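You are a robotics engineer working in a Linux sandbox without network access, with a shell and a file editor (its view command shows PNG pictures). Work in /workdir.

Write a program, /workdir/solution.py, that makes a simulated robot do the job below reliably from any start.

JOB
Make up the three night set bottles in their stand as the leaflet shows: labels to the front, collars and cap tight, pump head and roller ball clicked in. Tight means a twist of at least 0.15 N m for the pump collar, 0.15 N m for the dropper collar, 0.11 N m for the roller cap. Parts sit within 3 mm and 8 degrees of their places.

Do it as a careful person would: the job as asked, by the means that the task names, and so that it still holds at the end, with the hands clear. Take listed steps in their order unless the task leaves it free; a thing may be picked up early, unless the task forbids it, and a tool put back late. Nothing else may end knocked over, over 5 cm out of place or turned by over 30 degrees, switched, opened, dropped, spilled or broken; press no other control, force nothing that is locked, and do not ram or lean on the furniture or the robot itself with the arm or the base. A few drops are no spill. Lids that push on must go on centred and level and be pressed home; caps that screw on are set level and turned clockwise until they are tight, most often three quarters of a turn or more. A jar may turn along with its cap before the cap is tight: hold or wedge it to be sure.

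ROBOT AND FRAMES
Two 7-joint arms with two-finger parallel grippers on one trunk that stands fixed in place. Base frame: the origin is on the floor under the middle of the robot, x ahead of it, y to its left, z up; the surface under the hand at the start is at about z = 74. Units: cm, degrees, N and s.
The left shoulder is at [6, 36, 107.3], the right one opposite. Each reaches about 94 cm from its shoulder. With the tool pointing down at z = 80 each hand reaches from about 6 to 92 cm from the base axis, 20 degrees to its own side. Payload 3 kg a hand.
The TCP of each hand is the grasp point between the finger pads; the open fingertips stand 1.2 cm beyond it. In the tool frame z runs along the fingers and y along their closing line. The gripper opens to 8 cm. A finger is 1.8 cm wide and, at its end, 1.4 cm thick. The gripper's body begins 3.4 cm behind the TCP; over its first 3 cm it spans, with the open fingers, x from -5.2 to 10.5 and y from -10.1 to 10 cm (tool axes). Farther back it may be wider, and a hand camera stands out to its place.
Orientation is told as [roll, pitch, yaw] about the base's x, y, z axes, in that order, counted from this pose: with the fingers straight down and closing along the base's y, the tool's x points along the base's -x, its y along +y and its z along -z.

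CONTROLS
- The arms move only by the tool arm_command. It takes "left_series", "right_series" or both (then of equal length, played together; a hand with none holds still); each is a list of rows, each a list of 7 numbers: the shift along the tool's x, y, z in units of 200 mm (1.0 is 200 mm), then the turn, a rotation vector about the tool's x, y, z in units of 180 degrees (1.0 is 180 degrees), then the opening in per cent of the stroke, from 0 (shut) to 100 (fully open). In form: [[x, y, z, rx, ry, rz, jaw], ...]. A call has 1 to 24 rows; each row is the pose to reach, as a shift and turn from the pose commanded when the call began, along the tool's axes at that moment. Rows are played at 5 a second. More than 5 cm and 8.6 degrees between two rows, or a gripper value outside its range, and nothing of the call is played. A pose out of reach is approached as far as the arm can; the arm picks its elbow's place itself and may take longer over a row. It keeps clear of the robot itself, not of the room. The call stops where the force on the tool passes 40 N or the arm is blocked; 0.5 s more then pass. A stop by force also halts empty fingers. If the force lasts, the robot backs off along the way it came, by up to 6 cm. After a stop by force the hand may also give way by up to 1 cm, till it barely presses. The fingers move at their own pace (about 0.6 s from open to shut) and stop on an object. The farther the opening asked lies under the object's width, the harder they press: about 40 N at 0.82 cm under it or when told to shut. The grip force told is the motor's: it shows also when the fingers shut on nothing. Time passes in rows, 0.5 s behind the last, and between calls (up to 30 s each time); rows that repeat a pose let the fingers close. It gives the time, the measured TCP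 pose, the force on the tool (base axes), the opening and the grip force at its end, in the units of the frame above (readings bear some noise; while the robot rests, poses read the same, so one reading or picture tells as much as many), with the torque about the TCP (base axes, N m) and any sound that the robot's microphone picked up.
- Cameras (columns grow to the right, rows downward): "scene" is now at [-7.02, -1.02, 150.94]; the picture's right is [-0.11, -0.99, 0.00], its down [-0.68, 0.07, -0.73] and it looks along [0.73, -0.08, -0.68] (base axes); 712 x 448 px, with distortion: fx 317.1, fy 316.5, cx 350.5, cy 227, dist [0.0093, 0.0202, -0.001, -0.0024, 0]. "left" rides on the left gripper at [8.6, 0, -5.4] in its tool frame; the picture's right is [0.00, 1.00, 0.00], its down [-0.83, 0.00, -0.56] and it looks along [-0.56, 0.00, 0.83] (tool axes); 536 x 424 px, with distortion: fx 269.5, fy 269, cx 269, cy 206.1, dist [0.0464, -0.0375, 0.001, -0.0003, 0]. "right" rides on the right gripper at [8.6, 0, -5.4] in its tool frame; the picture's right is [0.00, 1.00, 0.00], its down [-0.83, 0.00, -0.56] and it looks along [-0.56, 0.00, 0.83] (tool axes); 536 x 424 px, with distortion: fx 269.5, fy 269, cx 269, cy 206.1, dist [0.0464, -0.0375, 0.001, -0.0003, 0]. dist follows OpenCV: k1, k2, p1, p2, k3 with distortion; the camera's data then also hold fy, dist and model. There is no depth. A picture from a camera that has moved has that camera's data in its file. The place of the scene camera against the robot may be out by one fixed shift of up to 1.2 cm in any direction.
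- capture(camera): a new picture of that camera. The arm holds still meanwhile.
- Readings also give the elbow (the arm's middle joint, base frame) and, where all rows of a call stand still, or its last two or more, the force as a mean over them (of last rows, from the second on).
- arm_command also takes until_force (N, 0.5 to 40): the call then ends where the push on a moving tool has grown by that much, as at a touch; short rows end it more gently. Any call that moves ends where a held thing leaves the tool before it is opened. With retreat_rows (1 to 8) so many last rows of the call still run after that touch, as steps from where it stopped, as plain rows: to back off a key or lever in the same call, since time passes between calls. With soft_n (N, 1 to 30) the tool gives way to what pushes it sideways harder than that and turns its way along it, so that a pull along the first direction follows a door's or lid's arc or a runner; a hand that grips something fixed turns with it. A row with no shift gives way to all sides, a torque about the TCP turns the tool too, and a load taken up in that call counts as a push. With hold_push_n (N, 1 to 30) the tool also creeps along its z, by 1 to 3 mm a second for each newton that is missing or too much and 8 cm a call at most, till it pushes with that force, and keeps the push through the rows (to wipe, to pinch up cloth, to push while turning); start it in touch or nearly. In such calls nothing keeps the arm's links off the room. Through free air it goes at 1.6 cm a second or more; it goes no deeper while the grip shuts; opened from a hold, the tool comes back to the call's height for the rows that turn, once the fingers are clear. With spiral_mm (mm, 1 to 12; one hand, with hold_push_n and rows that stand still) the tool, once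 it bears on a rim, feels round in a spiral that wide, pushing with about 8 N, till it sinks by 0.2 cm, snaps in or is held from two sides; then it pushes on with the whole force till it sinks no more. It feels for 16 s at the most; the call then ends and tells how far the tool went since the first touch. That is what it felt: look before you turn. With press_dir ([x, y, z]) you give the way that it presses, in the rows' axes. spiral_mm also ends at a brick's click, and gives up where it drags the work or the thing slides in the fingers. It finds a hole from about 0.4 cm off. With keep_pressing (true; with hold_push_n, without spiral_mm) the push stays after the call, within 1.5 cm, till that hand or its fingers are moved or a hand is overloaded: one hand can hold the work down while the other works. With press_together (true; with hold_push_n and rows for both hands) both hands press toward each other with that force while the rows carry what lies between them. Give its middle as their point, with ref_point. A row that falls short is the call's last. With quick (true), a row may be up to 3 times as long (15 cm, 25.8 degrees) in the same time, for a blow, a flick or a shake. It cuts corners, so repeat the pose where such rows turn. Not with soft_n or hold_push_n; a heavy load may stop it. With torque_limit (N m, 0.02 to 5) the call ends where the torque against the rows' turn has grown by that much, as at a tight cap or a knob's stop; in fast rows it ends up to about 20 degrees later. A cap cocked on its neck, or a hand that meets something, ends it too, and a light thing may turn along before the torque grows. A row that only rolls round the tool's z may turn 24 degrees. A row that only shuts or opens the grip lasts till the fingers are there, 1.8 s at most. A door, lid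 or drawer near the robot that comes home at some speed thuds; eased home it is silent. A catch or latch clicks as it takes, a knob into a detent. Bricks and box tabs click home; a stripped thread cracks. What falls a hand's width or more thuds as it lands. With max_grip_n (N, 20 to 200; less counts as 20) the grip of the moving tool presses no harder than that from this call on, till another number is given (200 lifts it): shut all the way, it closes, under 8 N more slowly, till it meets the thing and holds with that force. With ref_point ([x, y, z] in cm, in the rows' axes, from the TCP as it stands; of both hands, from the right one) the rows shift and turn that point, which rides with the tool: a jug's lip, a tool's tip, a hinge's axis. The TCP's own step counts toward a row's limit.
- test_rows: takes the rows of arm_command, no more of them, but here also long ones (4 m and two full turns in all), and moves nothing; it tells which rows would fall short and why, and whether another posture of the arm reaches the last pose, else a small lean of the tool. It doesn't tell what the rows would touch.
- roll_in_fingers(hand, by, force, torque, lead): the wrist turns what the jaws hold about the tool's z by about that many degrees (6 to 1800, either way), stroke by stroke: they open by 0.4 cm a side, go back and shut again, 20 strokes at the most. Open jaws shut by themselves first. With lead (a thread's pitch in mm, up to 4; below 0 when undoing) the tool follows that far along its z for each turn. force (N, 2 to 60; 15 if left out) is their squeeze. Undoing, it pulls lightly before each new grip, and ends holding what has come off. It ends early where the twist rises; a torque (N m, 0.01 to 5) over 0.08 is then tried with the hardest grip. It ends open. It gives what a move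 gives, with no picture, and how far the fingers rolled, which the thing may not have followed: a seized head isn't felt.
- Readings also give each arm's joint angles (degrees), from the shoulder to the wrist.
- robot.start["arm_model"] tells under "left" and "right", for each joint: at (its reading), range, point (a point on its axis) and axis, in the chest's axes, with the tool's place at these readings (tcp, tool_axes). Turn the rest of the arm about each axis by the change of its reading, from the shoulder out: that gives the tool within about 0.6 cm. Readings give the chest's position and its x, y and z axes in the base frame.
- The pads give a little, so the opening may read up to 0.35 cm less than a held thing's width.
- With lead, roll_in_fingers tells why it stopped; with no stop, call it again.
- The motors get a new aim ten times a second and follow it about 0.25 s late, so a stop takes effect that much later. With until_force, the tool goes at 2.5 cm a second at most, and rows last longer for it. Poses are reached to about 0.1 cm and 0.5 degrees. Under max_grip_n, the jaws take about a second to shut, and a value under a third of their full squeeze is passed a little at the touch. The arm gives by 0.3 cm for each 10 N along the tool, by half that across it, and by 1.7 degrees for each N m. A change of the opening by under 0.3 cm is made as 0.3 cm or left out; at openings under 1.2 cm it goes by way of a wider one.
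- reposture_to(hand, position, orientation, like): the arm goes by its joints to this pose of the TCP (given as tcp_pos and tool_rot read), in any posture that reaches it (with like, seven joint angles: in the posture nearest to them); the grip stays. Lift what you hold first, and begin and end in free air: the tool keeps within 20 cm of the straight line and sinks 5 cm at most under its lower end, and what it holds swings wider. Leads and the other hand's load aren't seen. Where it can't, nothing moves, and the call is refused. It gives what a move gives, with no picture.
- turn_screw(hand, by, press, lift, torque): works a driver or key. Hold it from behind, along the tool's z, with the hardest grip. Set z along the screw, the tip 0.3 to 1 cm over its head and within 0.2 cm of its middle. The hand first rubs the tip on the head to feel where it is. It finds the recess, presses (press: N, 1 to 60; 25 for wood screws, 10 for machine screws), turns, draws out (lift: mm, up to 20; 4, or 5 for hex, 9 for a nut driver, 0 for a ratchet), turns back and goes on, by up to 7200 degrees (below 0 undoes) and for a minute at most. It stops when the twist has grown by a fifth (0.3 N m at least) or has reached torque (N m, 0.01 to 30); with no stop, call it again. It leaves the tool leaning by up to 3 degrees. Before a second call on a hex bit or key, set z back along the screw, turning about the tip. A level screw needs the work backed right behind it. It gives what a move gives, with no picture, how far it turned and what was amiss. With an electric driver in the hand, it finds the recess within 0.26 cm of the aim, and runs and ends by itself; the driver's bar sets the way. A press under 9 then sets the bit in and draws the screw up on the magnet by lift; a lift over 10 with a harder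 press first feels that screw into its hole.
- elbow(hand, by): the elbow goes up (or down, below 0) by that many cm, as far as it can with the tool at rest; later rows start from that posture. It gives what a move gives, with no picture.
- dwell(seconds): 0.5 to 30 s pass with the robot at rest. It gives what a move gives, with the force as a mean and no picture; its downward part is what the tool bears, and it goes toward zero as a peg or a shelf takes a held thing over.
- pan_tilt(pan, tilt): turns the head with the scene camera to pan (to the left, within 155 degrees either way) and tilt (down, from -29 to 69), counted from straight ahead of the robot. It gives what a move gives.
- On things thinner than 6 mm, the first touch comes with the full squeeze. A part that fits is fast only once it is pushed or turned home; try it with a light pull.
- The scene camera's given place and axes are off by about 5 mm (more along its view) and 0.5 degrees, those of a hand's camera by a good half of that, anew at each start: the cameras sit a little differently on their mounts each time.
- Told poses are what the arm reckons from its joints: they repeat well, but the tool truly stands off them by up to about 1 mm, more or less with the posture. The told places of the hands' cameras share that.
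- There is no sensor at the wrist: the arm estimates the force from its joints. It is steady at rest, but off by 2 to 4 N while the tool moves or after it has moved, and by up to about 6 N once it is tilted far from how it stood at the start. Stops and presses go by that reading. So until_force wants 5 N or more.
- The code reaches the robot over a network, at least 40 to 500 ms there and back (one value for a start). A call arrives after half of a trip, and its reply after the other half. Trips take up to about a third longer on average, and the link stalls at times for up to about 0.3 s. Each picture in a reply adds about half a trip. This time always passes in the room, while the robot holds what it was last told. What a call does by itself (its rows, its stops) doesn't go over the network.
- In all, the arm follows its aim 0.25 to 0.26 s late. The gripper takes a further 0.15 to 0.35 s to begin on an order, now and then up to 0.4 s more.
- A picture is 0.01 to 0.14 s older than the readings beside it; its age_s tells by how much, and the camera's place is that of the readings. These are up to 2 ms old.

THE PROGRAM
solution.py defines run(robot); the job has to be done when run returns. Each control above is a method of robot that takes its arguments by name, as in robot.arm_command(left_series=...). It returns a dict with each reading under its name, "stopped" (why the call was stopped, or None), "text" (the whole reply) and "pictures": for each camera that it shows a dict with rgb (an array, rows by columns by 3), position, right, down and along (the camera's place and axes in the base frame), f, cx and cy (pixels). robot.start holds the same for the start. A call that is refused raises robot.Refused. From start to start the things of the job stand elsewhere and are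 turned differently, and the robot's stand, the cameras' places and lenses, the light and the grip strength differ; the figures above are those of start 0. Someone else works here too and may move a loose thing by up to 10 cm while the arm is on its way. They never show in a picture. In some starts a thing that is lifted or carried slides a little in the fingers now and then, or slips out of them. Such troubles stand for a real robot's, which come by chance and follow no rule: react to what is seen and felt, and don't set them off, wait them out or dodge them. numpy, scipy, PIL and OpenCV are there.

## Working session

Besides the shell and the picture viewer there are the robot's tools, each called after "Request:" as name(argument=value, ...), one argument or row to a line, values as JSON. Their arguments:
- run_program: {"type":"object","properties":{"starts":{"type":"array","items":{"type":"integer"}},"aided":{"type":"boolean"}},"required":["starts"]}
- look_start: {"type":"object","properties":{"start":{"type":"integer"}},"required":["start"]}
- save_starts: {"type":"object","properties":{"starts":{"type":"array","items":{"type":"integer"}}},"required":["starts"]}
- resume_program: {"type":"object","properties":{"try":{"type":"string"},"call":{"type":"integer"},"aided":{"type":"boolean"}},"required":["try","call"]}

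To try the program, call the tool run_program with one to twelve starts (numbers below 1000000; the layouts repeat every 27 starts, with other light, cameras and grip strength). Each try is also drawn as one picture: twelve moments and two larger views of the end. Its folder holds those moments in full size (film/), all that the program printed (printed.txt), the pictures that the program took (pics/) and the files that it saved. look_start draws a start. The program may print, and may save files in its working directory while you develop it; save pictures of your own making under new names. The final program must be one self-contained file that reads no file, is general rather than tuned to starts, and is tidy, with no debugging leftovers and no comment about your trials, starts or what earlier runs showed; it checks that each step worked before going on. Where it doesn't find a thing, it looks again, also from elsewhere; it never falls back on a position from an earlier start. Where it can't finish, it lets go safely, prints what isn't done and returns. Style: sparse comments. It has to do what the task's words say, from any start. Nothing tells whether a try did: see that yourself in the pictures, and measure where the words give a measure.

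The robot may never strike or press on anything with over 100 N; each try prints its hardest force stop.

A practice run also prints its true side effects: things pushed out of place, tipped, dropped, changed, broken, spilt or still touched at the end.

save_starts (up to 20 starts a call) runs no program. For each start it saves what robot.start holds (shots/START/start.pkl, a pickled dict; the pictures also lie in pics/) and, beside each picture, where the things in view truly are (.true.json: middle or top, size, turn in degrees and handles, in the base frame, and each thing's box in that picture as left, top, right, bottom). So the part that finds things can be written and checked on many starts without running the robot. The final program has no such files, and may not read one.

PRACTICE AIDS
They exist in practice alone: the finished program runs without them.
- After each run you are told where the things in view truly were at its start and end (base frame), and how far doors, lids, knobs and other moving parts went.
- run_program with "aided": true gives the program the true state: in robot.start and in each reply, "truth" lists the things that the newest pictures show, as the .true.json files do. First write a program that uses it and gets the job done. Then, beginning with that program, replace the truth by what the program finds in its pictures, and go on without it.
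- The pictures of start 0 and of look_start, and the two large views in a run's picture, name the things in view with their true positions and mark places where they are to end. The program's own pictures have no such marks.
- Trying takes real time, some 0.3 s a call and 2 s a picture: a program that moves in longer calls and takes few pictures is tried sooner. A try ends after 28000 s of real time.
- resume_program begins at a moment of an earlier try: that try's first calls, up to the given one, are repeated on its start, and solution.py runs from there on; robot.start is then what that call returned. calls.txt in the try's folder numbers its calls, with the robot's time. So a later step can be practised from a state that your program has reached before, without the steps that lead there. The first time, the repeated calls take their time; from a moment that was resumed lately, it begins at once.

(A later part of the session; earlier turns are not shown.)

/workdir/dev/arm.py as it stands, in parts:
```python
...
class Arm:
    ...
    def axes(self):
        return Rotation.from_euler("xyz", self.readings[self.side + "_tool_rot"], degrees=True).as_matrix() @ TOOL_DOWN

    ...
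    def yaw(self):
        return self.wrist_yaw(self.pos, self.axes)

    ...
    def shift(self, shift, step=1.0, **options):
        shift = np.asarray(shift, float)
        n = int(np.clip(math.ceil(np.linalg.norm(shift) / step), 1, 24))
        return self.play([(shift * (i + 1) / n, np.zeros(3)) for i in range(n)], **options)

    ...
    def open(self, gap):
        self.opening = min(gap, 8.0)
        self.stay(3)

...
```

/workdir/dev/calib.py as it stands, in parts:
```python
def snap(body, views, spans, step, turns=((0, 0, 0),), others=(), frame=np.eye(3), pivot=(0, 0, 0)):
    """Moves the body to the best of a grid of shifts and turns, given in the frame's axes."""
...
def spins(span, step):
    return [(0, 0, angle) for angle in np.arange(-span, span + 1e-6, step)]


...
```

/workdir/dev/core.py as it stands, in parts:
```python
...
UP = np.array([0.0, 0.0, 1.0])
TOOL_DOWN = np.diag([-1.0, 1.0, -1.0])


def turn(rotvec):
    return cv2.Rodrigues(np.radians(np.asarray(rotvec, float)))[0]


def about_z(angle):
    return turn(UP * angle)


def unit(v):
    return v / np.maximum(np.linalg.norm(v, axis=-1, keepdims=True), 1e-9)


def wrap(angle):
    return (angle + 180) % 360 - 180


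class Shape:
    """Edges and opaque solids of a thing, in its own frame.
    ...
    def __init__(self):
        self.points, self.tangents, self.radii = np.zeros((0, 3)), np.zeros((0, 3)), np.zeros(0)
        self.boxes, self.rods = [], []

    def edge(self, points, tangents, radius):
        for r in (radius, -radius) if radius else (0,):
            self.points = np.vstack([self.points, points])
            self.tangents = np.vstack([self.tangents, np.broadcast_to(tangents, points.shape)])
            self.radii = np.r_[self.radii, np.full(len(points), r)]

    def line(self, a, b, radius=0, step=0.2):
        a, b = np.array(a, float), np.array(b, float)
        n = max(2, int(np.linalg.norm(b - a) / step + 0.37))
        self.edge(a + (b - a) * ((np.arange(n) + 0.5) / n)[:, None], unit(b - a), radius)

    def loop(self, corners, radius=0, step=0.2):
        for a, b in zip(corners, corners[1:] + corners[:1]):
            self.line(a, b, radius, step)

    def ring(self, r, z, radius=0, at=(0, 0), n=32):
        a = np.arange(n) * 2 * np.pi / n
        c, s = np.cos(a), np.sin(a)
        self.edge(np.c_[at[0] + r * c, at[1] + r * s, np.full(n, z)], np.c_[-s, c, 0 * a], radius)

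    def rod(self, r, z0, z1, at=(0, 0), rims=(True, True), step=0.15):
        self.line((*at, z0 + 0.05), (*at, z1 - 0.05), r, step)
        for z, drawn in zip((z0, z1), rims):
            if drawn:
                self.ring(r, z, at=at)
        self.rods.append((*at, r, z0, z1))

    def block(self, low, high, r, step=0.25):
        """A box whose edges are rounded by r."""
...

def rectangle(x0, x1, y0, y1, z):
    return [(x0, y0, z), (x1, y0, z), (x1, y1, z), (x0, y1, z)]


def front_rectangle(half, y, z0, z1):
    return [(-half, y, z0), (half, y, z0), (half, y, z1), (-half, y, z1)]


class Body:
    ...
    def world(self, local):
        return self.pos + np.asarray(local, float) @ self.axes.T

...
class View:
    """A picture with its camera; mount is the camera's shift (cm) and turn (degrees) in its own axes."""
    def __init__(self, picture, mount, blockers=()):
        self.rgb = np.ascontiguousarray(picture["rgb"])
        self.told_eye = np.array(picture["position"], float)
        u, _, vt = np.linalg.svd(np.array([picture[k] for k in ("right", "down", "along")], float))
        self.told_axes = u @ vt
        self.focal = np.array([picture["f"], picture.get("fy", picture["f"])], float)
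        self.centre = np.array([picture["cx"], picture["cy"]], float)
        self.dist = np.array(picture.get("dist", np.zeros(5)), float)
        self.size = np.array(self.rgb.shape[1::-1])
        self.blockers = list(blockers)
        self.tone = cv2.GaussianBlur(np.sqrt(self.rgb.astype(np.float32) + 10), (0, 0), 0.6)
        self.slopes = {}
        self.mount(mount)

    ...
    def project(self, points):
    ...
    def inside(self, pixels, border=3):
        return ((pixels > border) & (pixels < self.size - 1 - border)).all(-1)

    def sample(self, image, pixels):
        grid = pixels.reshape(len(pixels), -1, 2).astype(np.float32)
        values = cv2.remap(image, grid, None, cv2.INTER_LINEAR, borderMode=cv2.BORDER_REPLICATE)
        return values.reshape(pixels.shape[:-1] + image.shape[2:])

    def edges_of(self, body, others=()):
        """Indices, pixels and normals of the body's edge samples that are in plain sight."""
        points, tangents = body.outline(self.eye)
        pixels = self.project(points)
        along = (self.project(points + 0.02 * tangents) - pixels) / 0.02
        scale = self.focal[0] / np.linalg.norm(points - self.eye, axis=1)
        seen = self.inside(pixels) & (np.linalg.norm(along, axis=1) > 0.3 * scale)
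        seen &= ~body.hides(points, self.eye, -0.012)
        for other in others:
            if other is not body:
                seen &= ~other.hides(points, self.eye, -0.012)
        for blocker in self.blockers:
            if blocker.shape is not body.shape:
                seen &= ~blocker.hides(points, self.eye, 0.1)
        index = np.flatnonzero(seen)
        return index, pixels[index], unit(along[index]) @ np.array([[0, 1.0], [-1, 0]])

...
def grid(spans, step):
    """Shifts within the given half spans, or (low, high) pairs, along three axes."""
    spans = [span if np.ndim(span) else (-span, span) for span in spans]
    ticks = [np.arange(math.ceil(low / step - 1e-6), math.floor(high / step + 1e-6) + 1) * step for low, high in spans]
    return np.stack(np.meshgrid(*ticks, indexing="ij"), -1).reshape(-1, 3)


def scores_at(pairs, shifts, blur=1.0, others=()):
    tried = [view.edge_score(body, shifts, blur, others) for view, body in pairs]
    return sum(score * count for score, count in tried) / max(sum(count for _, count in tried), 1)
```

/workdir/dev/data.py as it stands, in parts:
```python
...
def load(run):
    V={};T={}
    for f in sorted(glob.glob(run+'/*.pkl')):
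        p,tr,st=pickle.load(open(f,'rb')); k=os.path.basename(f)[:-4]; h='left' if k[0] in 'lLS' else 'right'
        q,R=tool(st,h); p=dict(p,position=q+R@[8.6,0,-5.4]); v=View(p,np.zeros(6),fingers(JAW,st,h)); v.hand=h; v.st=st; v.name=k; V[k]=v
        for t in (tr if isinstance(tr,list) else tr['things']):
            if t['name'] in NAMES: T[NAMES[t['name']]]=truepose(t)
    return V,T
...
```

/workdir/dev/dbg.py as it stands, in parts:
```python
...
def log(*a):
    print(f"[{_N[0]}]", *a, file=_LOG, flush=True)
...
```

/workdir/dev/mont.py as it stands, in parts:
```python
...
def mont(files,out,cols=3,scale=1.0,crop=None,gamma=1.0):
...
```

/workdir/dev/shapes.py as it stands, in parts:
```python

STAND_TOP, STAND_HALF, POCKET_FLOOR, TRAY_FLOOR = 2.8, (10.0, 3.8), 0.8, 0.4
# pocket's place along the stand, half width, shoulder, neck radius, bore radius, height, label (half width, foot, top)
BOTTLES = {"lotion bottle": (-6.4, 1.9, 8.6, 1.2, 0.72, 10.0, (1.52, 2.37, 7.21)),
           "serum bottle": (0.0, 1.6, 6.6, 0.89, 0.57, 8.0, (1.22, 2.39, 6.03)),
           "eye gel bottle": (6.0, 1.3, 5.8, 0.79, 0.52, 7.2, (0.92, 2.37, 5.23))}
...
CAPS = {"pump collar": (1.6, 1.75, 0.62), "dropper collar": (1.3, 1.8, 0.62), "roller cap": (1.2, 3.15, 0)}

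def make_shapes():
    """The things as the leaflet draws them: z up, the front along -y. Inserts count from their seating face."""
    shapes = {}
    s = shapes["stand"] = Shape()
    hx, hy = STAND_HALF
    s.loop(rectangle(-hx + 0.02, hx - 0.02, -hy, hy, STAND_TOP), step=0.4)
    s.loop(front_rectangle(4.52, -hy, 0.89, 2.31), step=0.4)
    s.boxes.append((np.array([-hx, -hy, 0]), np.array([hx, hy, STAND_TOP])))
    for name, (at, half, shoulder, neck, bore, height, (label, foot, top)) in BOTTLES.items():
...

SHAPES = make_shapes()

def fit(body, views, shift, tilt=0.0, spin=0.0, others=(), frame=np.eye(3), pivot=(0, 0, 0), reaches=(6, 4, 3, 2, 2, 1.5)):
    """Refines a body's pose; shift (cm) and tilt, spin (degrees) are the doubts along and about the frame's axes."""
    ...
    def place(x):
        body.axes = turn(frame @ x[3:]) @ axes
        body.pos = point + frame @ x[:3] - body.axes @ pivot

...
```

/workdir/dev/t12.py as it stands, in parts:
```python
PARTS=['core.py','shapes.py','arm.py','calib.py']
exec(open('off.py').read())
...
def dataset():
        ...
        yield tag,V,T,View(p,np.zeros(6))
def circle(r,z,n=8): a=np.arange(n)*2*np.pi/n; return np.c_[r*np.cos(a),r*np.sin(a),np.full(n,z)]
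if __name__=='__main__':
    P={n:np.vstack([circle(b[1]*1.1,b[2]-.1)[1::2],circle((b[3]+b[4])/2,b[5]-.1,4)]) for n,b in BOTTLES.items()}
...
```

```bash
cd /workdir/dev; mkdir -p old; cp core.py shapes.py arm.py calib.py dbg.py old/; python3 - <<'EOF'
s=open('core.py').read()
s=s.replace('''TOOL_DOWN = np.diag([-1.0, 1.0, -1.0])
''','''TOOL_DOWN = np.diag([-1.0, 1.0, -1.0])

# Colours as log(R/G), log(B/G): the table's wood as a camera sees it, the others against that wood, with their spreads.
WOOD = np.array([0.12, -0.29, 4.85], np.float32)
PAINTS = {"wood": (0.0, 0.0, 0.05, 0.08), "teal": (-0.38, 0.34, 0.08, 0.06), "grey": (-0.11, 0.25, 0.055, 0.06),
          "pink": (0.29, 0.34, 0.08, 0.07), "brown": (0.39, -0.3, 0.09, 0.2), "green": (-0.62, -0.04, 0.2, 0.09),
          "gold": (0.12, -0.64, 0.06, 0.16), "crimson": (0.55, 0.45, 0.08, 0.07)}
''')
s=s.replace('''        self.boxes, self.rods = [], []

''','''        self.boxes, self.rods, self.spots = [], [], []

    def spot(self, paint, points, weight=1.0):
        """Points that show this paint from above; with a weight under 0, points that don't."""
        self.spots.append((paint, np.array(points, float), weight))

''')
s=s.replace('''def rectangle(x0''','''def circle(r, z, n=8):
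    a = np.arange(n) * 2 * np.pi / n
    return np.c_[r * np.cos(a), r * np.sin(a), np.full(n, z)]


def rectangle(x0''',1)
s=s.replace('''        a = np.arange(n) * 2 * np.pi / n
        c, s = np.cos(a), np.sin(a)
        self.edge(np.c_[at[0] + r * c, at[1] + r * s, np.full(n, z)], np.c_[-s, c, 0 * a], radius)
''','''        self.edge(circle(r, z, n) + (*at, 0), np.cross(UP, circle(1, 0, n)), radius)
''')
s=s.replace('''        self.slopes = {}
''','''        self.slopes, self.paints = {}, {}
''')
s=s.replace('''    def edges_of(self''','''    def paint(self, name):
        """For each pixel, how likely it is to show this paint."""
        if not self.paints:
            red, green, blue = np.log(cv2.GaussianBlur(self.rgb.astype(np.float32), (0, 0), 0.7) + 6).transpose(2, 0, 1)
            tint = np.dstack([red - green, blue - green, green])
            wood = (np.abs(tint - WOOD) < (0.14, 0.14, 0.9)).all(2)
            u, v, light = (tint - (np.median(tint[wood], 0) if wood.sum() > 500 else WOOD)).transpose(2, 0, 1)
            fits = {key: np.exp(-0.5 * (((u - u0) / su) ** 2 + ((v - v0) / sv) ** 2)) for key, (u0, v0, su, sv) in PAINTS.items()}
            total = sum(fits.values()) + 0.03
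            self.paints.update({key: value / total for key, value in fits.items()})
            grey = self.paints["grey"]
            self.paints.update(white=grey * np.clip((light + 1.3) / 0.7, 0, 1), silver=grey * np.clip((light + 2.0) / 0.5, 0, 1),
                               black=np.clip((-1.3 - light) / 0.4, 0, 1) * np.clip(2 * grey + 0.3, 0, 1))
        return self.paints[name]

    def paint_score(self, body, shifts):
        """How well the body's paint would match the picture at each shift."""
        score = np.zeros(len(shifts))
        for paint, points, weight in body.shape.spots:
            for part in np.array_split(np.arange(len(shifts)), len(shifts) // 20000 + 1):
                pixels = self.project(body.world(points) + shifts[part, None])
                score[part] += weight * (self.sample(self.paint(paint), pixels) * self.inside(pixels, 0)).mean(1)
        return score

    def edges_of(self''')
open('core.py','w').write(s)

s=open('shapes.py').read()
a=s.index('def make_shapes'); b=s.index('SHAPES = make_shapes()')
s=s[:a]+'''# parts that stand in a holder: its height over the table and its radius
HOLDERS = {"pump stem": (8.4, 0.95), "pipette": (6.6, 0.8), "roller ball": (1.4, 0.95)}


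def make_stand():
    s = Shape()
    hx, hy = STAND_HALF
    s.loop(rectangle(-hx + 0.02, hx - 0.02, -hy, hy, STAND_TOP), step=0.4)
    s.loop(front_rectangle(4.52, -hy, 0.89, 2.31), step=0.4)
    s.boxes.append((np.array([-hx, -hy, 0]), np.array([hx, hy, STAND_TOP])))
    for at, half, *_ in BOTTLES.values():
        pocket = half + 0.045
        s.loop(rectangle(at - pocket, at + pocket, -pocket, pocket, STAND_TOP))
    along = np.linspace(-9.2, 9.2, 7)
    s.spot("white", [(x, y, STAND_TOP) for x in along for y in (-2.9, 2.9)] + [(x, 0, STAND_TOP) for x in (-9.2, -3, 3, 8.7)])
    s.spot("white", [(x, y, STAND_TOP) for x in along for y in (-6, 6)] + [(x, y, STAND_TOP) for x in (-12, 12) for y in (-2, 0, 2)], -1)
    return s


def make_tray():
    s = Shape()
    hx, hy = TRAY_HALF
    for k in (1, -1):
        s.line((1 - hx, k * (hy - 0.15), 1.2), (hx - 1, k * (hy - 0.15), 1.2), 0.15, 0.6)
        s.line((k * (hx - 0.15), 1 - hy, 1.2), (k * (hx - 0.15), hy - 1, 1.2), 0.15, 0.6)
    for margin, weight in ((-0.9, 1), (0.9, -1)):
        x, y = hx + margin, hy + margin
        s.spot("teal", [(t * x, k * y, 1) for t in np.linspace(-0.85, 0.85, 7) for k in (1, -1)]
               + [(k * x, t * y, 1) for t in np.linspace(-0.75, 0.75, 5) for k in (1, -1)], weight)
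    return s


def make_bottle(half, shoulder, neck, bore, height, label, paint):
    s = Shape()
    s.block((-half + 0.015, -half + 0.015, 0), (half - 0.015, half - 0.015, shoulder), 0.25)
    s.rod(neck, shoulder, height - 0.04, rims=(False, True))
    s.ring(bore, height - 0.04)
    s.loop(front_rectangle(label[0], -half - 0.005, *label[1:]))
    s.spot(paint, np.vstack([circle(half - 0.25, shoulder), circle(neck - 0.15, height - 0.1), circle(half - 0.4, 0.5)]))
    s.spot(paint, circle(half * 1.4 + 1.3, shoulder), -0.5)
    return s


def make_shapes():
    """The things as the leaflet draws them: z up, the front along -y. Inserts count from their seating face."""
    shapes = {"stand": make_stand(), "tray": make_tray()}
    for (name, sizes), paint in zip(BOTTLES.items(), ("pink", "brown", "green")):
        shapes[name] = make_bottle(*sizes[1:], paint)
    for (name, (radius, height, hole)), paint in zip(CAPS.items(), ("gold", "white", "silver")):
        s = shapes[name] = Shape()
        s.rod(radius, 0, height)
        s.spot(paint, circle((radius + hole) / 2 if hole else 0.8, height, 12))
        s.spot(paint, circle(radius + 1.2, height, 12), -0.7)
        if hole:
            s.ring(hole, height)
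    s = shapes["pump stem"] = Shape()
    s.rod(1.14, 0, 0.2)
    s.rod(0.6, 0.2, 1.4, rims=(False, True))
    s.rod(0.28, 1.4, 2.6, rims=(False, True))
    s.rod(0.55, -3.0, 0, rims=(False, False))
    s.rod(0.17, -7.8, -3.5, rims=(False, False))
    s.spot("white", np.vstack([circle(0.85, 0.2), np.outer((0.6, 1.0, 1.4, 1.9, 2.3), UP)]))
    s.spot("white", circle(2.4, 0.8), -0.7)
    s = shapes["pipette"] = Shape()
    s.rod(0.83, 0, 0.12, rims=(True, False))
    s.rod(0.59, 0.12, 2.6, rims=(False, False))
    s.ring(0.001, 2.6, 0.59, n=8)
    s.rod(0.3, -5.2, 0, rims=(False, False))
    s.spot("black", np.vstack([circle(0.3, z, 4) for z in (0.4, 1.2, 2.0, 2.7)]))
    s.spot("black", circle(2.2, 1.6), -0.7)
    s = shapes["roller ball"] = Shape()
    s.rod(0.755, 0, 0.88)
    s.ring(0.45, 0.88)
    s.rod(0.52, -0.8, 0, rims=(True, False))
    s.spot("silver", np.vstack([circle(0.55, 0.8), [(0, 0, 1.1)]]))
    s.spot("silver", circle(1.6, 0.8), -0.7)
    s = shapes["pump head"] = Shape()
    s.rod(0.9, 0, 1.72)
    s.block((-0.35, -2.39, 1.15), (0.35, -0.8, 1.7), 0.08, 0.15)
    s.spot("crimson", circle(0.6, 1.6), 0.7)
    s.spot("crimson", [(0, y, 1.5) for y in (-1.3, -1.7, -2.1)], 0.3)
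    for name, (height, radius) in HOLDERS.items():
        s = shapes[name + " holder"] = Shape()
        s.rod(radius, -height, -0.02)
    s = shapes["pad"] = Shape()
    for x, z, end in ((0.87, 0.85, 1.3), (0.87, -0.65, 0.83), (-0.87, -0.65, 0.83)):
        s.line((x, 0.25, z), (x, end, z), step=0.1)
    s.line((0.87, 0.93, -0.55), (0.87, 0.93, 0.75), step=0.1)
    s.line((0.87, 1.415, -0.45), (0.87, 1.415, 0.75), step=0.1)
    s = shapes["finger"] = Shape()
    for low, high in (((-0.9, -0.03, -0.65), (0.9, 1.4, 0.9)), ((-0.9, 0.9, -1.6), (0.9, 2.1, -0.65)),
                      ((-1.0, 1.3, -2.4), (1.0, 2.8, -1.5)), ((-1.1, 1.4, -5), (1.1, 3.3, -2.3))):
        s.boxes.append((np.array(low), np.array(high)))
    return shapes


'''+s[b:]
s=s.replace('''STAND_TOP, STAND_HALF, POCKET_FLOOR, TRAY_FLOOR = 2.8, (10.0, 3.8), 0.8, 0.4''','''STAND_TOP, STAND_HALF, POCKET_FLOOR, TRAY_HALF, TRAY_FLOOR = 2.8, (10.0, 3.8), 0.8, (13.5, 8.0), 0.4''').replace('\n\n\n# parts that stand','\n# parts that stand')
open('shapes.py','w').write(s)
EOF
cat > find.py <<'EOF'


def likely_places(shape, views, centre, radius, step, yaws, count):
    """The best few upright poses by paint alone, within radius of centre and at its height."""
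    shifts = grid((radius, radius, 0), step)
    shifts = shifts[np.linalg.norm(shifts, axis=1) <= radius]
    scores = np.array([np.mean([view.paint_score(Body(shape, centre, about_z(yaw)), shifts) for view in views], 0) for yaw in yaws])
    best, places = scores.max(0), []
    for _ in range(count):
        k = best.argmax()
        if best[k] < 0.15:
            break
        places.append(Body(shape, centre + shifts[k], about_z(yaws[scores[:, k].argmax()])))
        best[np.linalg.norm(shifts - shifts[k], axis=1) < max(1.2, 8 * step - 2)] = 0
    return places


def likeness(body, views, others=()):
    """How well both the paint and the edges of a body match the views, from 0 to about 0.7."""
    here = np.zeros((1, 3))
    paint = np.mean([view.paint_score(body, here) for view in views])
    return float(max(paint, 0) * scores_at([(view, body) for view in views], here, 1.0, others)[0])


def turn_label_right(name, body, views):
    """Of a bottle's four sides, takes the one that shows least of its paint as the front."""
    _, half, *_, (width, foot, top) = BOTTLES[name]
    label = [(x * width, -half, z) for x in (-0.7, 0, 0.7) for z in np.linspace(foot + 0.4, top - 0.4, 4)]
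    sides = [Body(body.shape, body.pos, body.axes @ about_z(90 * k)) for k in range(4)]
    painted = []
    for side in sides:
        points, total, weight = side.world(label), 0.5 * 0.02, 0.02
        for view in views:
            facing = max(-unit(view.eye - points.mean(0)) @ side.axes[:, 1] - 0.1, 0)
            pixels = view.project(points)
            total += facing * (view.sample(view.paint(body.shape.spots[0][0]), pixels) * view.inside(pixels)[:, None]).mean()
            weight += facing * view.inside(pixels).mean()
        painted.append(total / weight)
    body.axes = sides[int(np.argmin(painted))].axes
    return painted
EOF
cat > t13.py <<'EOF'
exec(open('t12.py').read().split("if __name__")[0].replace("'calib.py']","'calib.py','find.py']").replace('def circle','def _c'))
for tag,V,T,sc in dataset():
    t0=time.time(); out=[]
    tr=likely_places(SHAPES['tray'],[sc],np.array([70,0,74.]),55,1.5,np.arange(0,180,10),3)
    st=likely_places(SHAPES['stand'],[sc],np.array([70,0,74.]),45,1.0,np.arange(0,180,10),3)
    f=lambda b:f"({b.pos[0]:.0f},{b.pos[1]:.0f},{b.yaw:.0f}) {sc.paint_score(b,np.zeros((1,3)))[0]:.2f}"
    print(tag,'trays',*map(f,tr),'| stand',*map(f,st),'true',T['stand'].pos[:2],T['stand'].yaw.__round__(),f'{time.time()-t0:.1f}s')
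EOF
python3 t13.py
```

```text
051_start27 trays (72,-32,90) 0.74 (72,21,90) 0.73 (73,9,90) 0.35 | stand (72,-5,80) 0.83 (73,1,80) 0.53 (100,-11,10) 0.50 true [73.5 -5.7] -97 0.5s
051_start29 trays (76,36,90) 0.69 (76,-18,90) 0.65 (76,-30,90) 0.33 | stand (75,11,90) 0.57 (101,14,20) 0.54 (82,-43,0) 0.48 true [77.3 10.1] -94 0.5s
051_start34 trays (79,18,90) 0.75 (79,-38,100) 0.65 (78,6,80) 0.38 | stand (79,-9,90) 0.91 (27,-13,0) 0.54 (80,-3,80) 0.53 true [ 80. -10.] -90 0.5s
051_start37 trays (78,22,90) 0.86 (79,-32,90) 0.81 (42,0,0) 0.36 | stand (76,-4,80) 0.88 (77,2,80) 0.55 (75,-10,80) 0.55 true [76.4 -4.9] -101 0.5s
051_start39 trays (76,-22,90) 0.86 (73,32,90) 0.74 (76,-33,90) 0.36 | stand (76,5,90) 0.88 (76,11,90) 0.51 (106,-4,0) 0.48 true [75.  5.] -90 0.6s
051_start44 trays (74,22,90) 0.78 (74,-34,80) 0.77 (73,-45,80) 0.32 | stand (73,-5,100) 0.83 (72,2,100) 0.54 (73,-11,90) 0.51 true [72.3 -5.4] -83 0.6s
051_start45 trays (73,15,90) 0.89 (74,-39,90) 0.88 (73,4,90) 0.33 | stand (73,-11,90) 0.85 (73,-5,90) 0.57 (73,-18,90) 0.55 true [ 72.6 -11.2] -90 0.6s
051_start48 trays (76,-32,100) 0.68 (78,20,80) 0.59 (79,-42,110) 0.36 | stand (79,-9,160) 0.82 (39,-11,170) 0.71 (32,-5,100) 0.52 true [81.9 -8.4] 160 0.6s
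051_start50 trays (79,-24,80) 0.26 (78,33,90) 0.22 | stand (43,32,80) 0.43 (43,26,90) 0.40 (43,20,90) 0.40 true [80.  5.] -90 0.6s
051_start51 trays (73,-18,90) 0.67 (72,38,90) 0.53 (74,-28,100) 0.30 | stand (41,26,110) 0.55 (40,32,90) 0.45 (80,-43,0) 0.41 true [70.4 10.4] -91 0.6s
```

```bash
cd /workdir/dev; cat > t14.py <<'EOF'
exec(open('t13.py').read().split("for tag,V")[0])
ims=[]
for tag,V,T,sc in dataset():
    lg=np.log(cv2.GaussianBlur(sc.rgb.astype(np.float32),(0,0),.7)+6); f=np.dstack([lg[...,0]-lg[...,1],lg[...,2]-lg[...,1],lg[...,1]])
    s=T['stand']; g=lambda P:np.median(sc.sample(f,sc.project(P)[:,None])[:,0],0).round(2)
    t=T.get('left serum tray') or T.get('right serum tray')
    print(tag,'wood',g(s.pos+grid((2,30,0),1)-[13,0,0]),'stand',g(s.world(SHAPES['stand'].spots[0][1])),'tray',g(t.world(grid((10,5,0),1))) if t else None)
    if tag[-2:] in ('50','51','48'):
        ims+=[sc.rgb[...,::-1],(255*np.dstack([sc.paint('teal'),sc.paint('white'),sc.paint('wood')])).astype(np.uint8)]
mont(ims,'/workdir/m.png',2,1.0)
EOF
python3 t14.py
```

```text
051_start27 wood [ 0.08 -0.31  4.91] stand [ 0.03 -0.13  4.93] tray [-0.29  0.03  4.6 ]
051_start29 wood [ 0.1  -0.29  5.12] stand [ 0.05 -0.11  5.15] tray [-0.26  0.04  4.81]
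051_start34 wood [ 0.08 -0.26  4.98] stand [ 0.03 -0.08  5.17] tray [-0.29  0.08  4.68]
051_start37 wood [ 0.11 -0.27  4.91] stand [ 0.04 -0.07  5.17] tray [-0.27  0.07  4.61]
051_start39 wood [ 0.11 -0.3   4.94] stand [ 0.05 -0.1   5.11] tray [-0.26  0.04  4.64]
051_start44 wood [ 0.13 -0.32  4.94] stand [ 0.06 -0.12  5.04] tray [-0.24  0.03  4.66]
051_start45 wood [ 0.13 -0.29  4.61] stand [ 0.06 -0.07  4.88] tray [-0.25  0.07  4.32]
051_start48 wood [ 0.1  -0.29  4.77] stand [ 0.08 -0.19  4.9 ] tray [-0.25  0.03  4.61]
051_start50 wood [ 0.15 -0.37  4.9 ] stand [ 0.09 -0.16  5.1 ] tray [-0.21 -0.03  4.59]
051_start51 wood [ 0.1  -0.32  5.  ] stand [ 0.04 -0.13  5.04] tray [-0.27  0.02  4.68]
```

View /workdir/m.png

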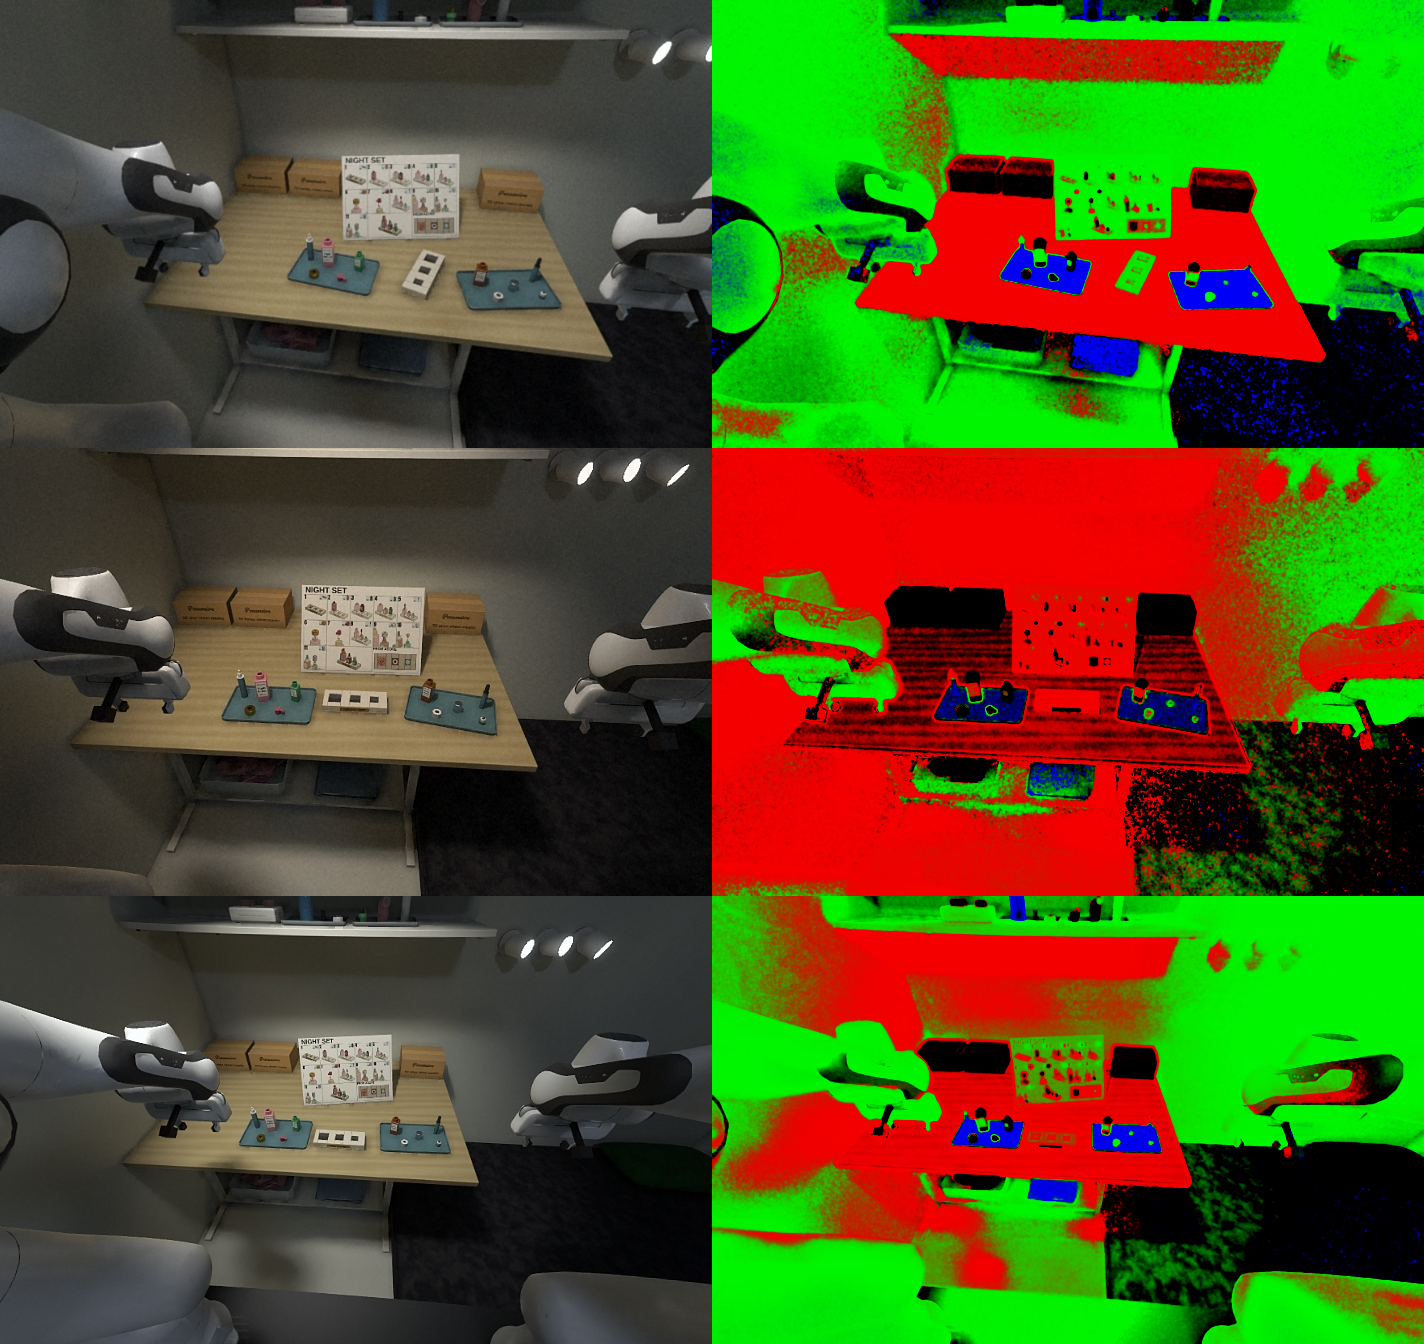

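```bash
cd /workdir/dev; python3 - <<'EOF'
s=open('core.py').read()
s=s.replace('''            wood = (np.abs(tint - WOOD) < (0.14, 0.14, 0.9)).all(2)
            u, v, light = (tint - (np.median(tint[wood], 0) if wood.sum() > 500 else WOOD)).transpose(2, 0, 1)
''','''            table = self.project(grid(((55, 100), 50, 0), 0.7) + TABLE * UP)
            table = tint[tuple(table[self.inside(table)].astype(int).T[::-1])]
            wood = table[(np.abs(table - WOOD) < (0.14, 0.15, 1.2)).all(1)]
            u, v, light = (tint - (np.median(wood, 0) if len(wood) > 60 else WOOD)).transpose(2, 0, 1)
''').replace("WOOD = np.array([0.12, -0.29, 4.85]","WOOD = np.array([0.12, -0.32, 4.85]").replace("TOOL_DOWN = np.diag([-1.0, 1.0, -1.0])\n","TOOL_DOWN = np.diag([-1.0, 1.0, -1.0])\nTABLE = 74.0\n")
s=s.replace('"grey": (-0.11, 0.25, 0.055, 0.06)','"grey": (-0.1, 0.235, 0.055, 0.065)')
open('core.py','w').write(s)
EOF
python3 t13.py; cat > t15.py <<'EOF'
exec(open('t13.py').read().split("for tag,V")[0])
import json
for s in range(27):
    d=pickle.load(open(f'/workdir/shots/{s}/start.pkl','rb')); sc=View(d['pictures']['scene'],np.zeros(6))
    T={t['name']:t for c in ('scene','left','right') for t in json.load(open(f'/workdir/shots/{s}/pics/000_{c}.true.json'))['things']}
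    tr=likely_places(SHAPES['tray'],[sc],np.array([70,0,74.]),55,1.5,np.arange(0,180,10),3)
    st=likely_places(SHAPES['stand'],[sc],np.array([70,0,74.]),45,1.0,np.arange(0,180,10),2)
    f=lambda b:f"({b.pos[0]:.0f},{b.pos[1]:.0f},{b.yaw:.0f}) {sc.paint_score(b,np.zeros((1,3)))[0]:.2f}"
    print(s,'trays',*map(f,tr),'| stand',*map(f,st),'true',T['bottle stand']['centre'][:2])
EOF
python3 t15.py
```

```text
051_start27 trays (72,-32,90) 0.75 (72,21,90) 0.74 (73,9,90) 0.36 | stand (72,-5,80) 0.88 (73,1,80) 0.55 (71,-11,80) 0.52 true [73.5 -5.7] -97 0.7s
051_start29 trays (76,36,90) 0.76 (76,-18,90) 0.68 (76,-30,90) 0.33 | stand (75,10,90) 0.81 (75,4,90) 0.59 (75,16,90) 0.54 true [77.3 10.1] -94 0.7s
051_start34 trays (79,18,90) 0.75 (79,-38,100) 0.65 (78,6,80) 0.38 | stand (79,-9,90) 0.93 (80,-3,80) 0.55 (27,-13,0) 0.54 true [ 80. -10.] -90 0.6s
051_start37 trays (78,22,90) 0.86 (79,-32,90) 0.81 (42,0,0) 0.36 | stand (76,-4,80) 0.89 (77,2,80) 0.56 (75,-10,80) 0.56 true [76.4 -4.9] -101 0.6s
051_start39 trays (76,-22,90) 0.87 (73,32,90) 0.75 (76,-33,90) 0.35 | stand (76,5,90) 0.90 (76,11,90) 0.53 (106,-4,0) 0.50 true [75.  5.] -90 0.7s
051_start44 trays (74,-34,80) 0.79 (74,22,90) 0.79 (74,10,90) 0.32 | stand (73,-5,100) 0.90 (72,2,100) 0.57 (73,-11,90) 0.56 true [72.3 -5.4] -83 0.7s
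051_start45 trays (73,15,90) 0.89 (74,-39,90) 0.88 (73,4,90) 0.33 | stand (73,-11,90) 0.84 (73,-5,90) 0.57 (73,-18,90) 0.56 true [ 72.6 -11.2] -90 0.7s
051_start48 trays (76,-32,100) 0.70 (78,20,80) 0.59 (79,-42,110) 0.36 | stand (79,-9,160) 0.91 (39,-11,170) 0.59 (73,-7,160) 0.57 true [81.9 -8.4] 160 0.6s
051_start50 trays (79,-24,80) 0.92 (78,32,90) 0.78 (76,-34,70) 0.35 | stand (79,5,90) 0.87 (28,-1,90) 0.66 (79,-1,90) 0.60 true [80.  5.] -90 0.6s
051_start51 trays (73,-18,90) 0.90 (72,36,90) 0.66 (73,-28,90) 0.34 | stand (69,11,90) 0.90 (69,5,90) 0.56 (69,17,90) 0.54 true [70.4 10.4] -91 0.6s
0 trays (73,-33,90) 0.76 (72,20,90) 0.62 (73,-45,90) 0.34 | stand (72,-7,80) 0.88 (73,-1,80) 0.58 true [73.5, -5.7]
1 trays (74,-33,80) 0.58 (72,21,80) 0.54 (72,9,100) 0.31 | stand (73,-5,90) 0.87 (73,-11,90) 0.55 true [75.2, -6.1]
2 trays (78,-20,90) 0.72 (79,38,90) 0.72 (43,8,0) 0.35 | stand (78,10,90) 0.82 (77,4,80) 0.55 true [77.3, 10.1]
3 trays (73,32,90) 0.78 (74,-21,90) 0.71 (73,20,90) 0.35 | stand (72,5,80) 0.87 (95,-31,90) 0.59 true [72.9, 4.2]
4 trays (73,-32,90) 0.84 (73,21,90) 0.78 (72,9,80) 0.37 | stand (73,-5,90) 0.87 (98,-15,170) 0.56 true [73.7, -6.0]
5 trays (73,-22,90) 0.87 (73,30,80) 0.79 (55,4,0) 0.33 | stand (72,3,90) 0.92 (72,-3,90) 0.53 true [73.5, 4.0]
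6 trays (78,-32,80) 0.87 (78,21,90) 0.69 (76,9,90) 0.36 | stand (77,-5,100) 0.85 (76,1,100) 0.53 true [78.5, -5.5]
7 trays (79,15,90) 0.59 (79,-39,100) 0.58 (42,-4,0) 0.37 | stand (79,-11,90) 0.88 (79,-5,90) 0.53 true [80.0, -10.0]
8 trays (74,21,90) 0.82 (76,-36,90) 0.74 (74,9,90) 0.35 | stand (76,-6,90) 0.89 (76,1,90) 0.61 true [75.0, -5.0]
9 trays (78,21,90) 0.85 (78,-34,90) 0.84 (78,9,90) 0.38 | stand (74,-6,90) 0.94 (74,0,90) 0.57 true [74.7, -5.7]
10 trays (80,-33,90) 0.82 (79,22,90) 0.74 (79,9,90) 0.36 | stand (77,-5,80) 0.93 (76,-11,80) 0.56 true [76.4, -4.9]
11 trays (76,-21,90) 0.72 (76,32,90) 0.61 (58,4,0) 0.42 | stand (77,4,100) 0.81 (35,0,90) 0.58 true [78.2, 4.2]
12 trays (73,33,90) 0.81 (76,-22,90) 0.74 (74,-33,80) 0.35 | stand (75,6,90) 0.93 (75,12,90) 0.54 true [75.0, 5.0]
13 trays (73,-22,100) 0.82 (72,32,90) 0.80 (72,20,90) 0.35 | stand (71,6,90) 0.87 (70,12,100) 0.58 true [72.2, 5.5]
14 trays (72,16,90) 0.76 (74,-34,80) 0.61 (72,4,90) 0.38 | stand (71,-8,90) 0.90 (71,-2,90) 0.54 true [72.0, -9.2]
15 trays (74,-22,90) 0.76 (73,32,90) 0.71 (73,20,90) 0.34 | stand (74,6,90) 0.86 (74,-1,90) 0.50 true [74.3, 4.5]
16 trays (74,-27,100) 0.84 (73,27,90) 0.74 (76,-38,100) 0.36 | stand (72,2,90) 0.80 (72,-4,90) 0.55 true [72.2, 0.3]
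17 trays (72,-33,80) 0.71 (70,22,90) 0.64 (70,-45,80) 0.35 | stand (69,-5,100) 0.90 (70,-11,100) 0.57 true [72.3, -5.3]
18 trays (73,15,90) 0.85 (74,-38,90) 0.83 (74,-48,90) 0.36 | stand (73,-11,90) 0.85 (73,-5,90) 0.55 true [72.6, -11.2]
19 trays (74,26,90) 0.82 (73,-27,90) 0.74 (73,-38,90) 0.35 | stand (75,1,90) 0.89 (75,-5,80) 0.48 true [75.0, 0.0]
20 trays (76,-26,80) 0.84 (74,27,90) 0.82 (74,15,90) 0.38 | stand (73,1,90) 0.82 (73,7,90) 0.57 true [72.0, 0.4]
21 trays (76,20,80) 0.60 (76,-33,100) 0.52 (74,9,80) 0.34 | stand (78,-8,160) 0.92 (88,-35,160) 0.60 true [81.9, -8.4]
22 trays (72,-38,90) 0.79 (72,16,90) 0.76 (70,4,80) 0.35 | stand (74,-10,90) 0.87 (74,-4,90) 0.53 true [75.0, -10.0]
23 trays (79,-24,80) 0.84 (78,33,90) 0.69 (43,6,0) 0.37 | stand (80,6,90) 0.91 (80,12,90) 0.57 true [80.0, 5.0]
24 trays (74,-20,90) 0.90 (73,36,90) 0.82 (74,-30,90) 0.35 | stand (70,10,90) 0.90 (70,3,90) 0.57 true [70.4, 10.4]
25 trays (78,-34,100) 0.80 (76,20,90) 0.72 (79,-45,100) 0.37 | stand (75,-6,90) 0.92 (75,-12,80) 0.55 true [73.1, -6.0]
26 trays (72,22,90) 0.85 (73,-32,90) 0.82 (73,-44,90) 0.35 | stand (71,-5,100) 0.91 (71,-11,90) 0.55 true [72.0, -6.0]
```

```bash
cd /workdir/dev; cat >> find.py <<'EOF'


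def refine(name, body, views, reach=0.6, others=(), rise=0.0):
    """Sets an upright body onto the edges nearby; returns the share of its edges that match."""
    others = list(others)
    if name in HOLDERS and not others:
        others.append(Body(SHAPES[name + " holder"], body.pos, np.eye(3)))
    step = reach / 6
    turns = spins(0, 1) if name in ROUND else spins(12 * reach, 3 * reach)
    snap(body, views, (reach, reach, rise), step, turns, others)
    return fit(body, views, (0.3, 0.3, 0.05 + rise / 2), 0, 0 if name in ROUND else 3, others, reaches=(3, 2, 2, 1.5))


def locate(name, views, centre, radius, floor):
    """The upright thing that matches best within radius of centre, and its likeness; floor tells the height at a place."""
    shape, best = SHAPES[name], (None, 0.0)
    big = name in ("stand", "tray")
    rise = HOLDERS[name][0] - TRAY_FLOOR if name in HOLDERS else 0
    yaws = np.arange(0, 180, 5) if big else np.arange(0, 360, 30) if name == "pump head" else [0]
    middle = np.r_[centre[:2], floor(centre) + rise]
    for body in likely_places(shape, views, middle, radius, 0.6 if big else 0.3, yaws, 1 if big else 4):
        body.pos[2] = floor(body.pos) + rise
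        if name in BOTTLES:
            snap(body, views, (0.6, 0.6, 0), 0.2, spins(45, 6))
            turn_label_right(name, body, views)
        if name == "pump head":
            snap(body, views, (0.45, 0.45, 0), 0.15, spins(30, 6))
        for trial in [body] + [Body(shape, body.pos, about_z(body.yaw + 180))] * (name == "stand"):
            refine(name, trial, views, 1.2 if big else 0.6)
            score = likeness(trial, views)
            if score > best[1]:
                best = trial, score
    return best
EOF
python3 - <<'EOF'
s=open('/workdir/dev/shapes.py').read()
s=s.replace('''"roller ball": (1.4, 0.95)}
''','''"roller ball": (1.4, 0.95)}
ROUND = (*CAPS, *HOLDERS)
''')
open('/workdir/dev/shapes.py','w').write(s)
EOF
cat > t16.py <<'EOF'
exec(open('t13.py').read().split("for tag,V")[0])
P={'left':['lotion bottle','eye gel bottle','pump stem','pump collar','pump head'],'right':['serum bottle','pipette','dropper collar','roller ball','roller cap']}
import collections
R=collections.defaultdict(list)
for tag,V,T,sc in dataset():
    t0=time.time()
    tr=sorted(likely_places(SHAPES['tray'],[sc],np.array([70,0,74.]),55,1.5,np.arange(0,180,10),2),key=lambda b:-b.pos[1])
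    st=likely_places(SHAPES['stand'],[sc],np.array([70,0,74.]),45,1.0,np.arange(0,180,10),1)[0]
    for side,t in zip(('left','right'),tr):
        vs=V[side][:3]; other='right' if side=='left' else 'left'
        b,s=locate('stand',V[side][3:4],st.pos,6,lambda p:74); R['stand'].append((*(b.pos-T['stand'].pos),wrap(b.yaw-T['stand'].yaw),s,0))
        b,s=locate('tray',vs,t.pos,6,lambda p:74); tt=T.get(side+' serum tray')
        if tt: R['tray'].append((*(b.pos-tt.pos),wrap(2*(b.yaw-tt.yaw))/2,s,0))
        for n in P[side]:
            b,s=locate(n,vs,t.pos,24,lambda p:74.4)
            if b is None: print(tag,n,'none'); continue
            b2,s2=locate(n,V[other][:3],tr[other=='right'].pos,22,lambda p:74.4)
            R[n].append((*(b.pos-T[n].pos),0 if n in ROUND else wrap(b.yaw-T[n].yaw),s,s2))
    print(tag,f'{time.time()-t0:.1f}s',end=' ')
print()
for n,r in R.items():
    r=np.array(r); print(f'{n:15} maxerr',np.abs(r[:,:4]).max(0).round(2),'score',np.sort(r[:,4]).round(2)[[0,1,len(r)//2,-1]],'false',np.sort(r[:,5]).round(2)[[len(r)//2,-2,-1]])
EOF
python3 t16.py
```

```text
051_start27 9.2s 051_start29 9.3s 051_start34 9.3s 051_start37 9.0s 051_start39 9.3s 051_start44 9.4s 051_start45 9.1s 051_start48 9.2s 051_start50 9.4s 051_start51 9.6s 
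stand           maxerr [0.18 0.16 0.06 0.64] score [0.48 0.48 0.62 0.7 ] false [0. 0. 0.]
tray            maxerr [0.3  0.25 0.07 1.86] score [0.43 0.44 0.49 0.56] false [0. 0. 0.]
lotion bottle   maxerr [0.14 0.19 0.12 2.32] score [0.36 0.39 0.41 0.43] false [0. 0. 0.]
eye gel bottle  maxerr [0.12 0.12 0.12 4.52] score [0.37 0.41 0.42 0.44] false [0. 0. 0.]
pump stem       maxerr [0.17 0.21 0.09 0.  ] score [0.43 0.44 0.48 0.52] false [0.09 0.11 0.14]
pump collar     maxerr [0.16 0.15 0.05 0.  ] score [0.64 0.64 0.67 0.69] false [0. 0. 0.]
pump head       maxerr [0.09 0.16 0.05 2.21] score [0.46 0.48 0.51 0.53] false [0. 0. 0.]
serum bottle    maxerr [ 0.11  0.12  0.13 92.14] score [0.32 0.33 0.36 0.42] false [0. 0. 0.]
pipette         maxerr [0.23 0.09 0.05 0.  ] score [0.34 0.34 0.4  0.44] false [0.04 0.06 0.08]
dropper collar  maxerr [0.15 0.12 0.07 0.  ] score [0.74 0.74 0.76 0.78] false [0.17 0.19 0.21]
roller ball     maxerr [ 1.28 13.38  0.02  0.  ] score [0.45 0.47 0.49 0.52] false [0.2  0.22 0.22]
roller cap      maxerr [5.11 6.7  0.02 0.  ] score [0.41 0.43 0.46 0.49] false [0.17 0.18 0.2 ]
```

```bash
cd /workdir/dev; python3 - <<'EOF'
s=open('find.py').read()
a=s.index('def turn_label_right'); b=s.index('def refine')
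s=s[:a]+'''def turn_label_right(name, body, views):
    """Takes as a bottle's front the side that looks most like a pale label."""
    _, half, *_, (width, foot, top) = BOTTLES[name]
    label = [(x * width, -half, z) for x in (-0.7, 0, 0.7) for z in np.linspace(foot + 0.4, top - 0.4, 5)]
    sides = [Body(body.shape, body.pos, body.axes @ about_z(90 * k)) for k in range(4)]
    pale = []
    for side in sides:
        points, total, weight = side.world(label), 0.0, 0.03
        for view in views:
            facing = max(-unit(view.eye - points.mean(0)) @ side.axes[:, 1] - 0.1, 0)
            pixels = view.project(points)
            seen = view.inside(pixels)
            total += facing * np.mean(seen * view.sample(view.paint("grey") - view.paint(body.shape.spots[0][0]), pixels)[:, 0])
            weight += facing * seen.mean()
        pale.append(total / weight)
    body.axes = sides[int(np.argmax(pale))].axes
    return pale


'''+s[b:]
open('find.py','w').write(s)
s=open('shapes.py').read()
s=s.replace('''        s.spot(paint, circle((radius + hole) / 2 if hole else 0.8, height, 12))
        s.spot(paint, circle(radius + 1.2, height, 12), -0.7)
''','''        s.spot(paint, circle((radius + hole) / 2, height, 12) if hole else np.vstack([circle(0.3, height, 6), circle(0.95, height)]))
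        s.spot(paint, circle(radius + 1.0, height, 12), -0.7)
''').replace('''    s.spot("silver", circle(1.6, 0.8), -0.7)''','''    s.spot("silver", circle(1.2, 0.8, 12), -1)''')
open('shapes.py','w').write(s)
EOF
cat > t17.py <<'EOF'
exec(open('t13.py').read().split("for tag,V")[0])
for tag,V,T,sc in dataset():
    o=[]
    for n,side in (('lotion bottle','left'),('serum bottle','right'),('eye gel bottle','left')):
        b=Body(SHAPES[n],T[n].pos,T[n].axes); o.append(np.round(turn_label_right(n,b,V[side][:3]),1))
    M=[]
    for n in ('dropper collar','roller cap','roller ball'):
        for m in ('dropper collar','roller cap','roller ball'):
            b,s=locate(n,V['right'][:3],T[m].pos,2.5,lambda p:74.4); M.append(s)
    print(tag,*o,np.round(M,2).reshape(3,3).tolist())
EOF
python3 t17.py
```

```text
Traceback (most recent call last):
  File "/workdir/dev/t17.py", line 5, in <module>
    b=Body(SHAPES[n],T[n].pos,T[n].axes); o.append(np.round(turn_label_right(n,b,V[side][:3]),1))
                                                            ~~~~~~~~~~~~~~~~^^^^^^^^^^^^^^^^^
  File "<string>", line 637, in turn_label_right
IndexError: too many indices for array: array is 1-dimensional, but 2 were indexed
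```

```bash
cd /workdir/dev; sed -i 's/, pixels)\[:, 0\])$/, pixels))/' find.py; python3 t17.py
```

```text
051_start27 [ 0.8 -0.7  0.  -0.8] [0.9 0.6 0.  0. ] [ 0.7  0.   0.  -0.8] [[0.77, 0.08, 0.07], [0.38, 0.45, 0.06], [0.0, 0.12, 0.47]]
051_start29 [ 0.9 -0.8  0.  -0.8] [0.9 0.4 0.  0. ] [ 0.8 -0.1  0.  -0.8] [[0.78, 0.08, 0.04], [0.41, 0.47, 0.09], [0.0, 0.1, 0.45]]
051_start34 [ 0.9 -0.8  0.  -0.8] [0.9 0.7 0.  0. ] [ 0.7 -0.2  0.  -0.7] [[0.76, 0.08, 0.07], [0.41, 0.44, 0.07], [0.0, 0.1, 0.51]]
051_start37 [ 0.9 -0.8  0.  -0.7] [0.9 0.5 0.  0. ] [ 0.7 -0.2  0.  -0.8] [[0.74, 0.12, 0.1], [0.34, 0.41, 0.07], [0.12, 0.11, 0.5]]
051_start39 [ 0.9 -0.8  0.  -0.7] [0.9 0.6 0.  0. ] [ 0.7 -0.2  0.  -0.8] [[0.78, 0.08, 0.06], [0.39, 0.44, 0.05], [0.05, 0.1, 0.43]]
051_start44 [ 0.9 -0.8  0.  -0.8] [0.9 0.5 0.  0. ] [ 0.7 -0.1  0.  -0.8] [[0.74, 0.1, 0.07], [0.43, 0.41, 0.07], [0.1, 0.11, 0.47]]
051_start45 [ 0.9 -0.8  0.  -0.8] [0.9 0.8 0.  0. ] [ 0.7 -0.2  0.  -0.7] [[0.75, 0.08, 0.06], [0.39, 0.43, 0.06], [0.14, 0.11, 0.47]]
051_start48 [ 0.9 -0.8  0.  -0.7] [0.9 0.2 0.  0. ] [ 0.6 -0.5  0.  -0.4] [[0.75, 0.14, 0.09], [0.38, 0.43, 0.08], [0.0, 0.12, 0.48]]
051_start50 [ 0.9 -0.8  0.  -0.8] [0.9 0.4 0.  0. ] [ 0.7 -0.1  0.  -0.8] [[0.77, 0.07, 0.06], [0.42, 0.45, 0.08], [0.12, 0.09, 0.51]]
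051_start51 [ 0.9 -0.8  0.  -0.8] [0.9 0.4 0.  0. ] [ 0.6 -0.3  0.  -0.8] [[0.76, 0.1, 0.04], [0.43, 0.42, 0.08], [0.0, 0.08, 0.45]]
```

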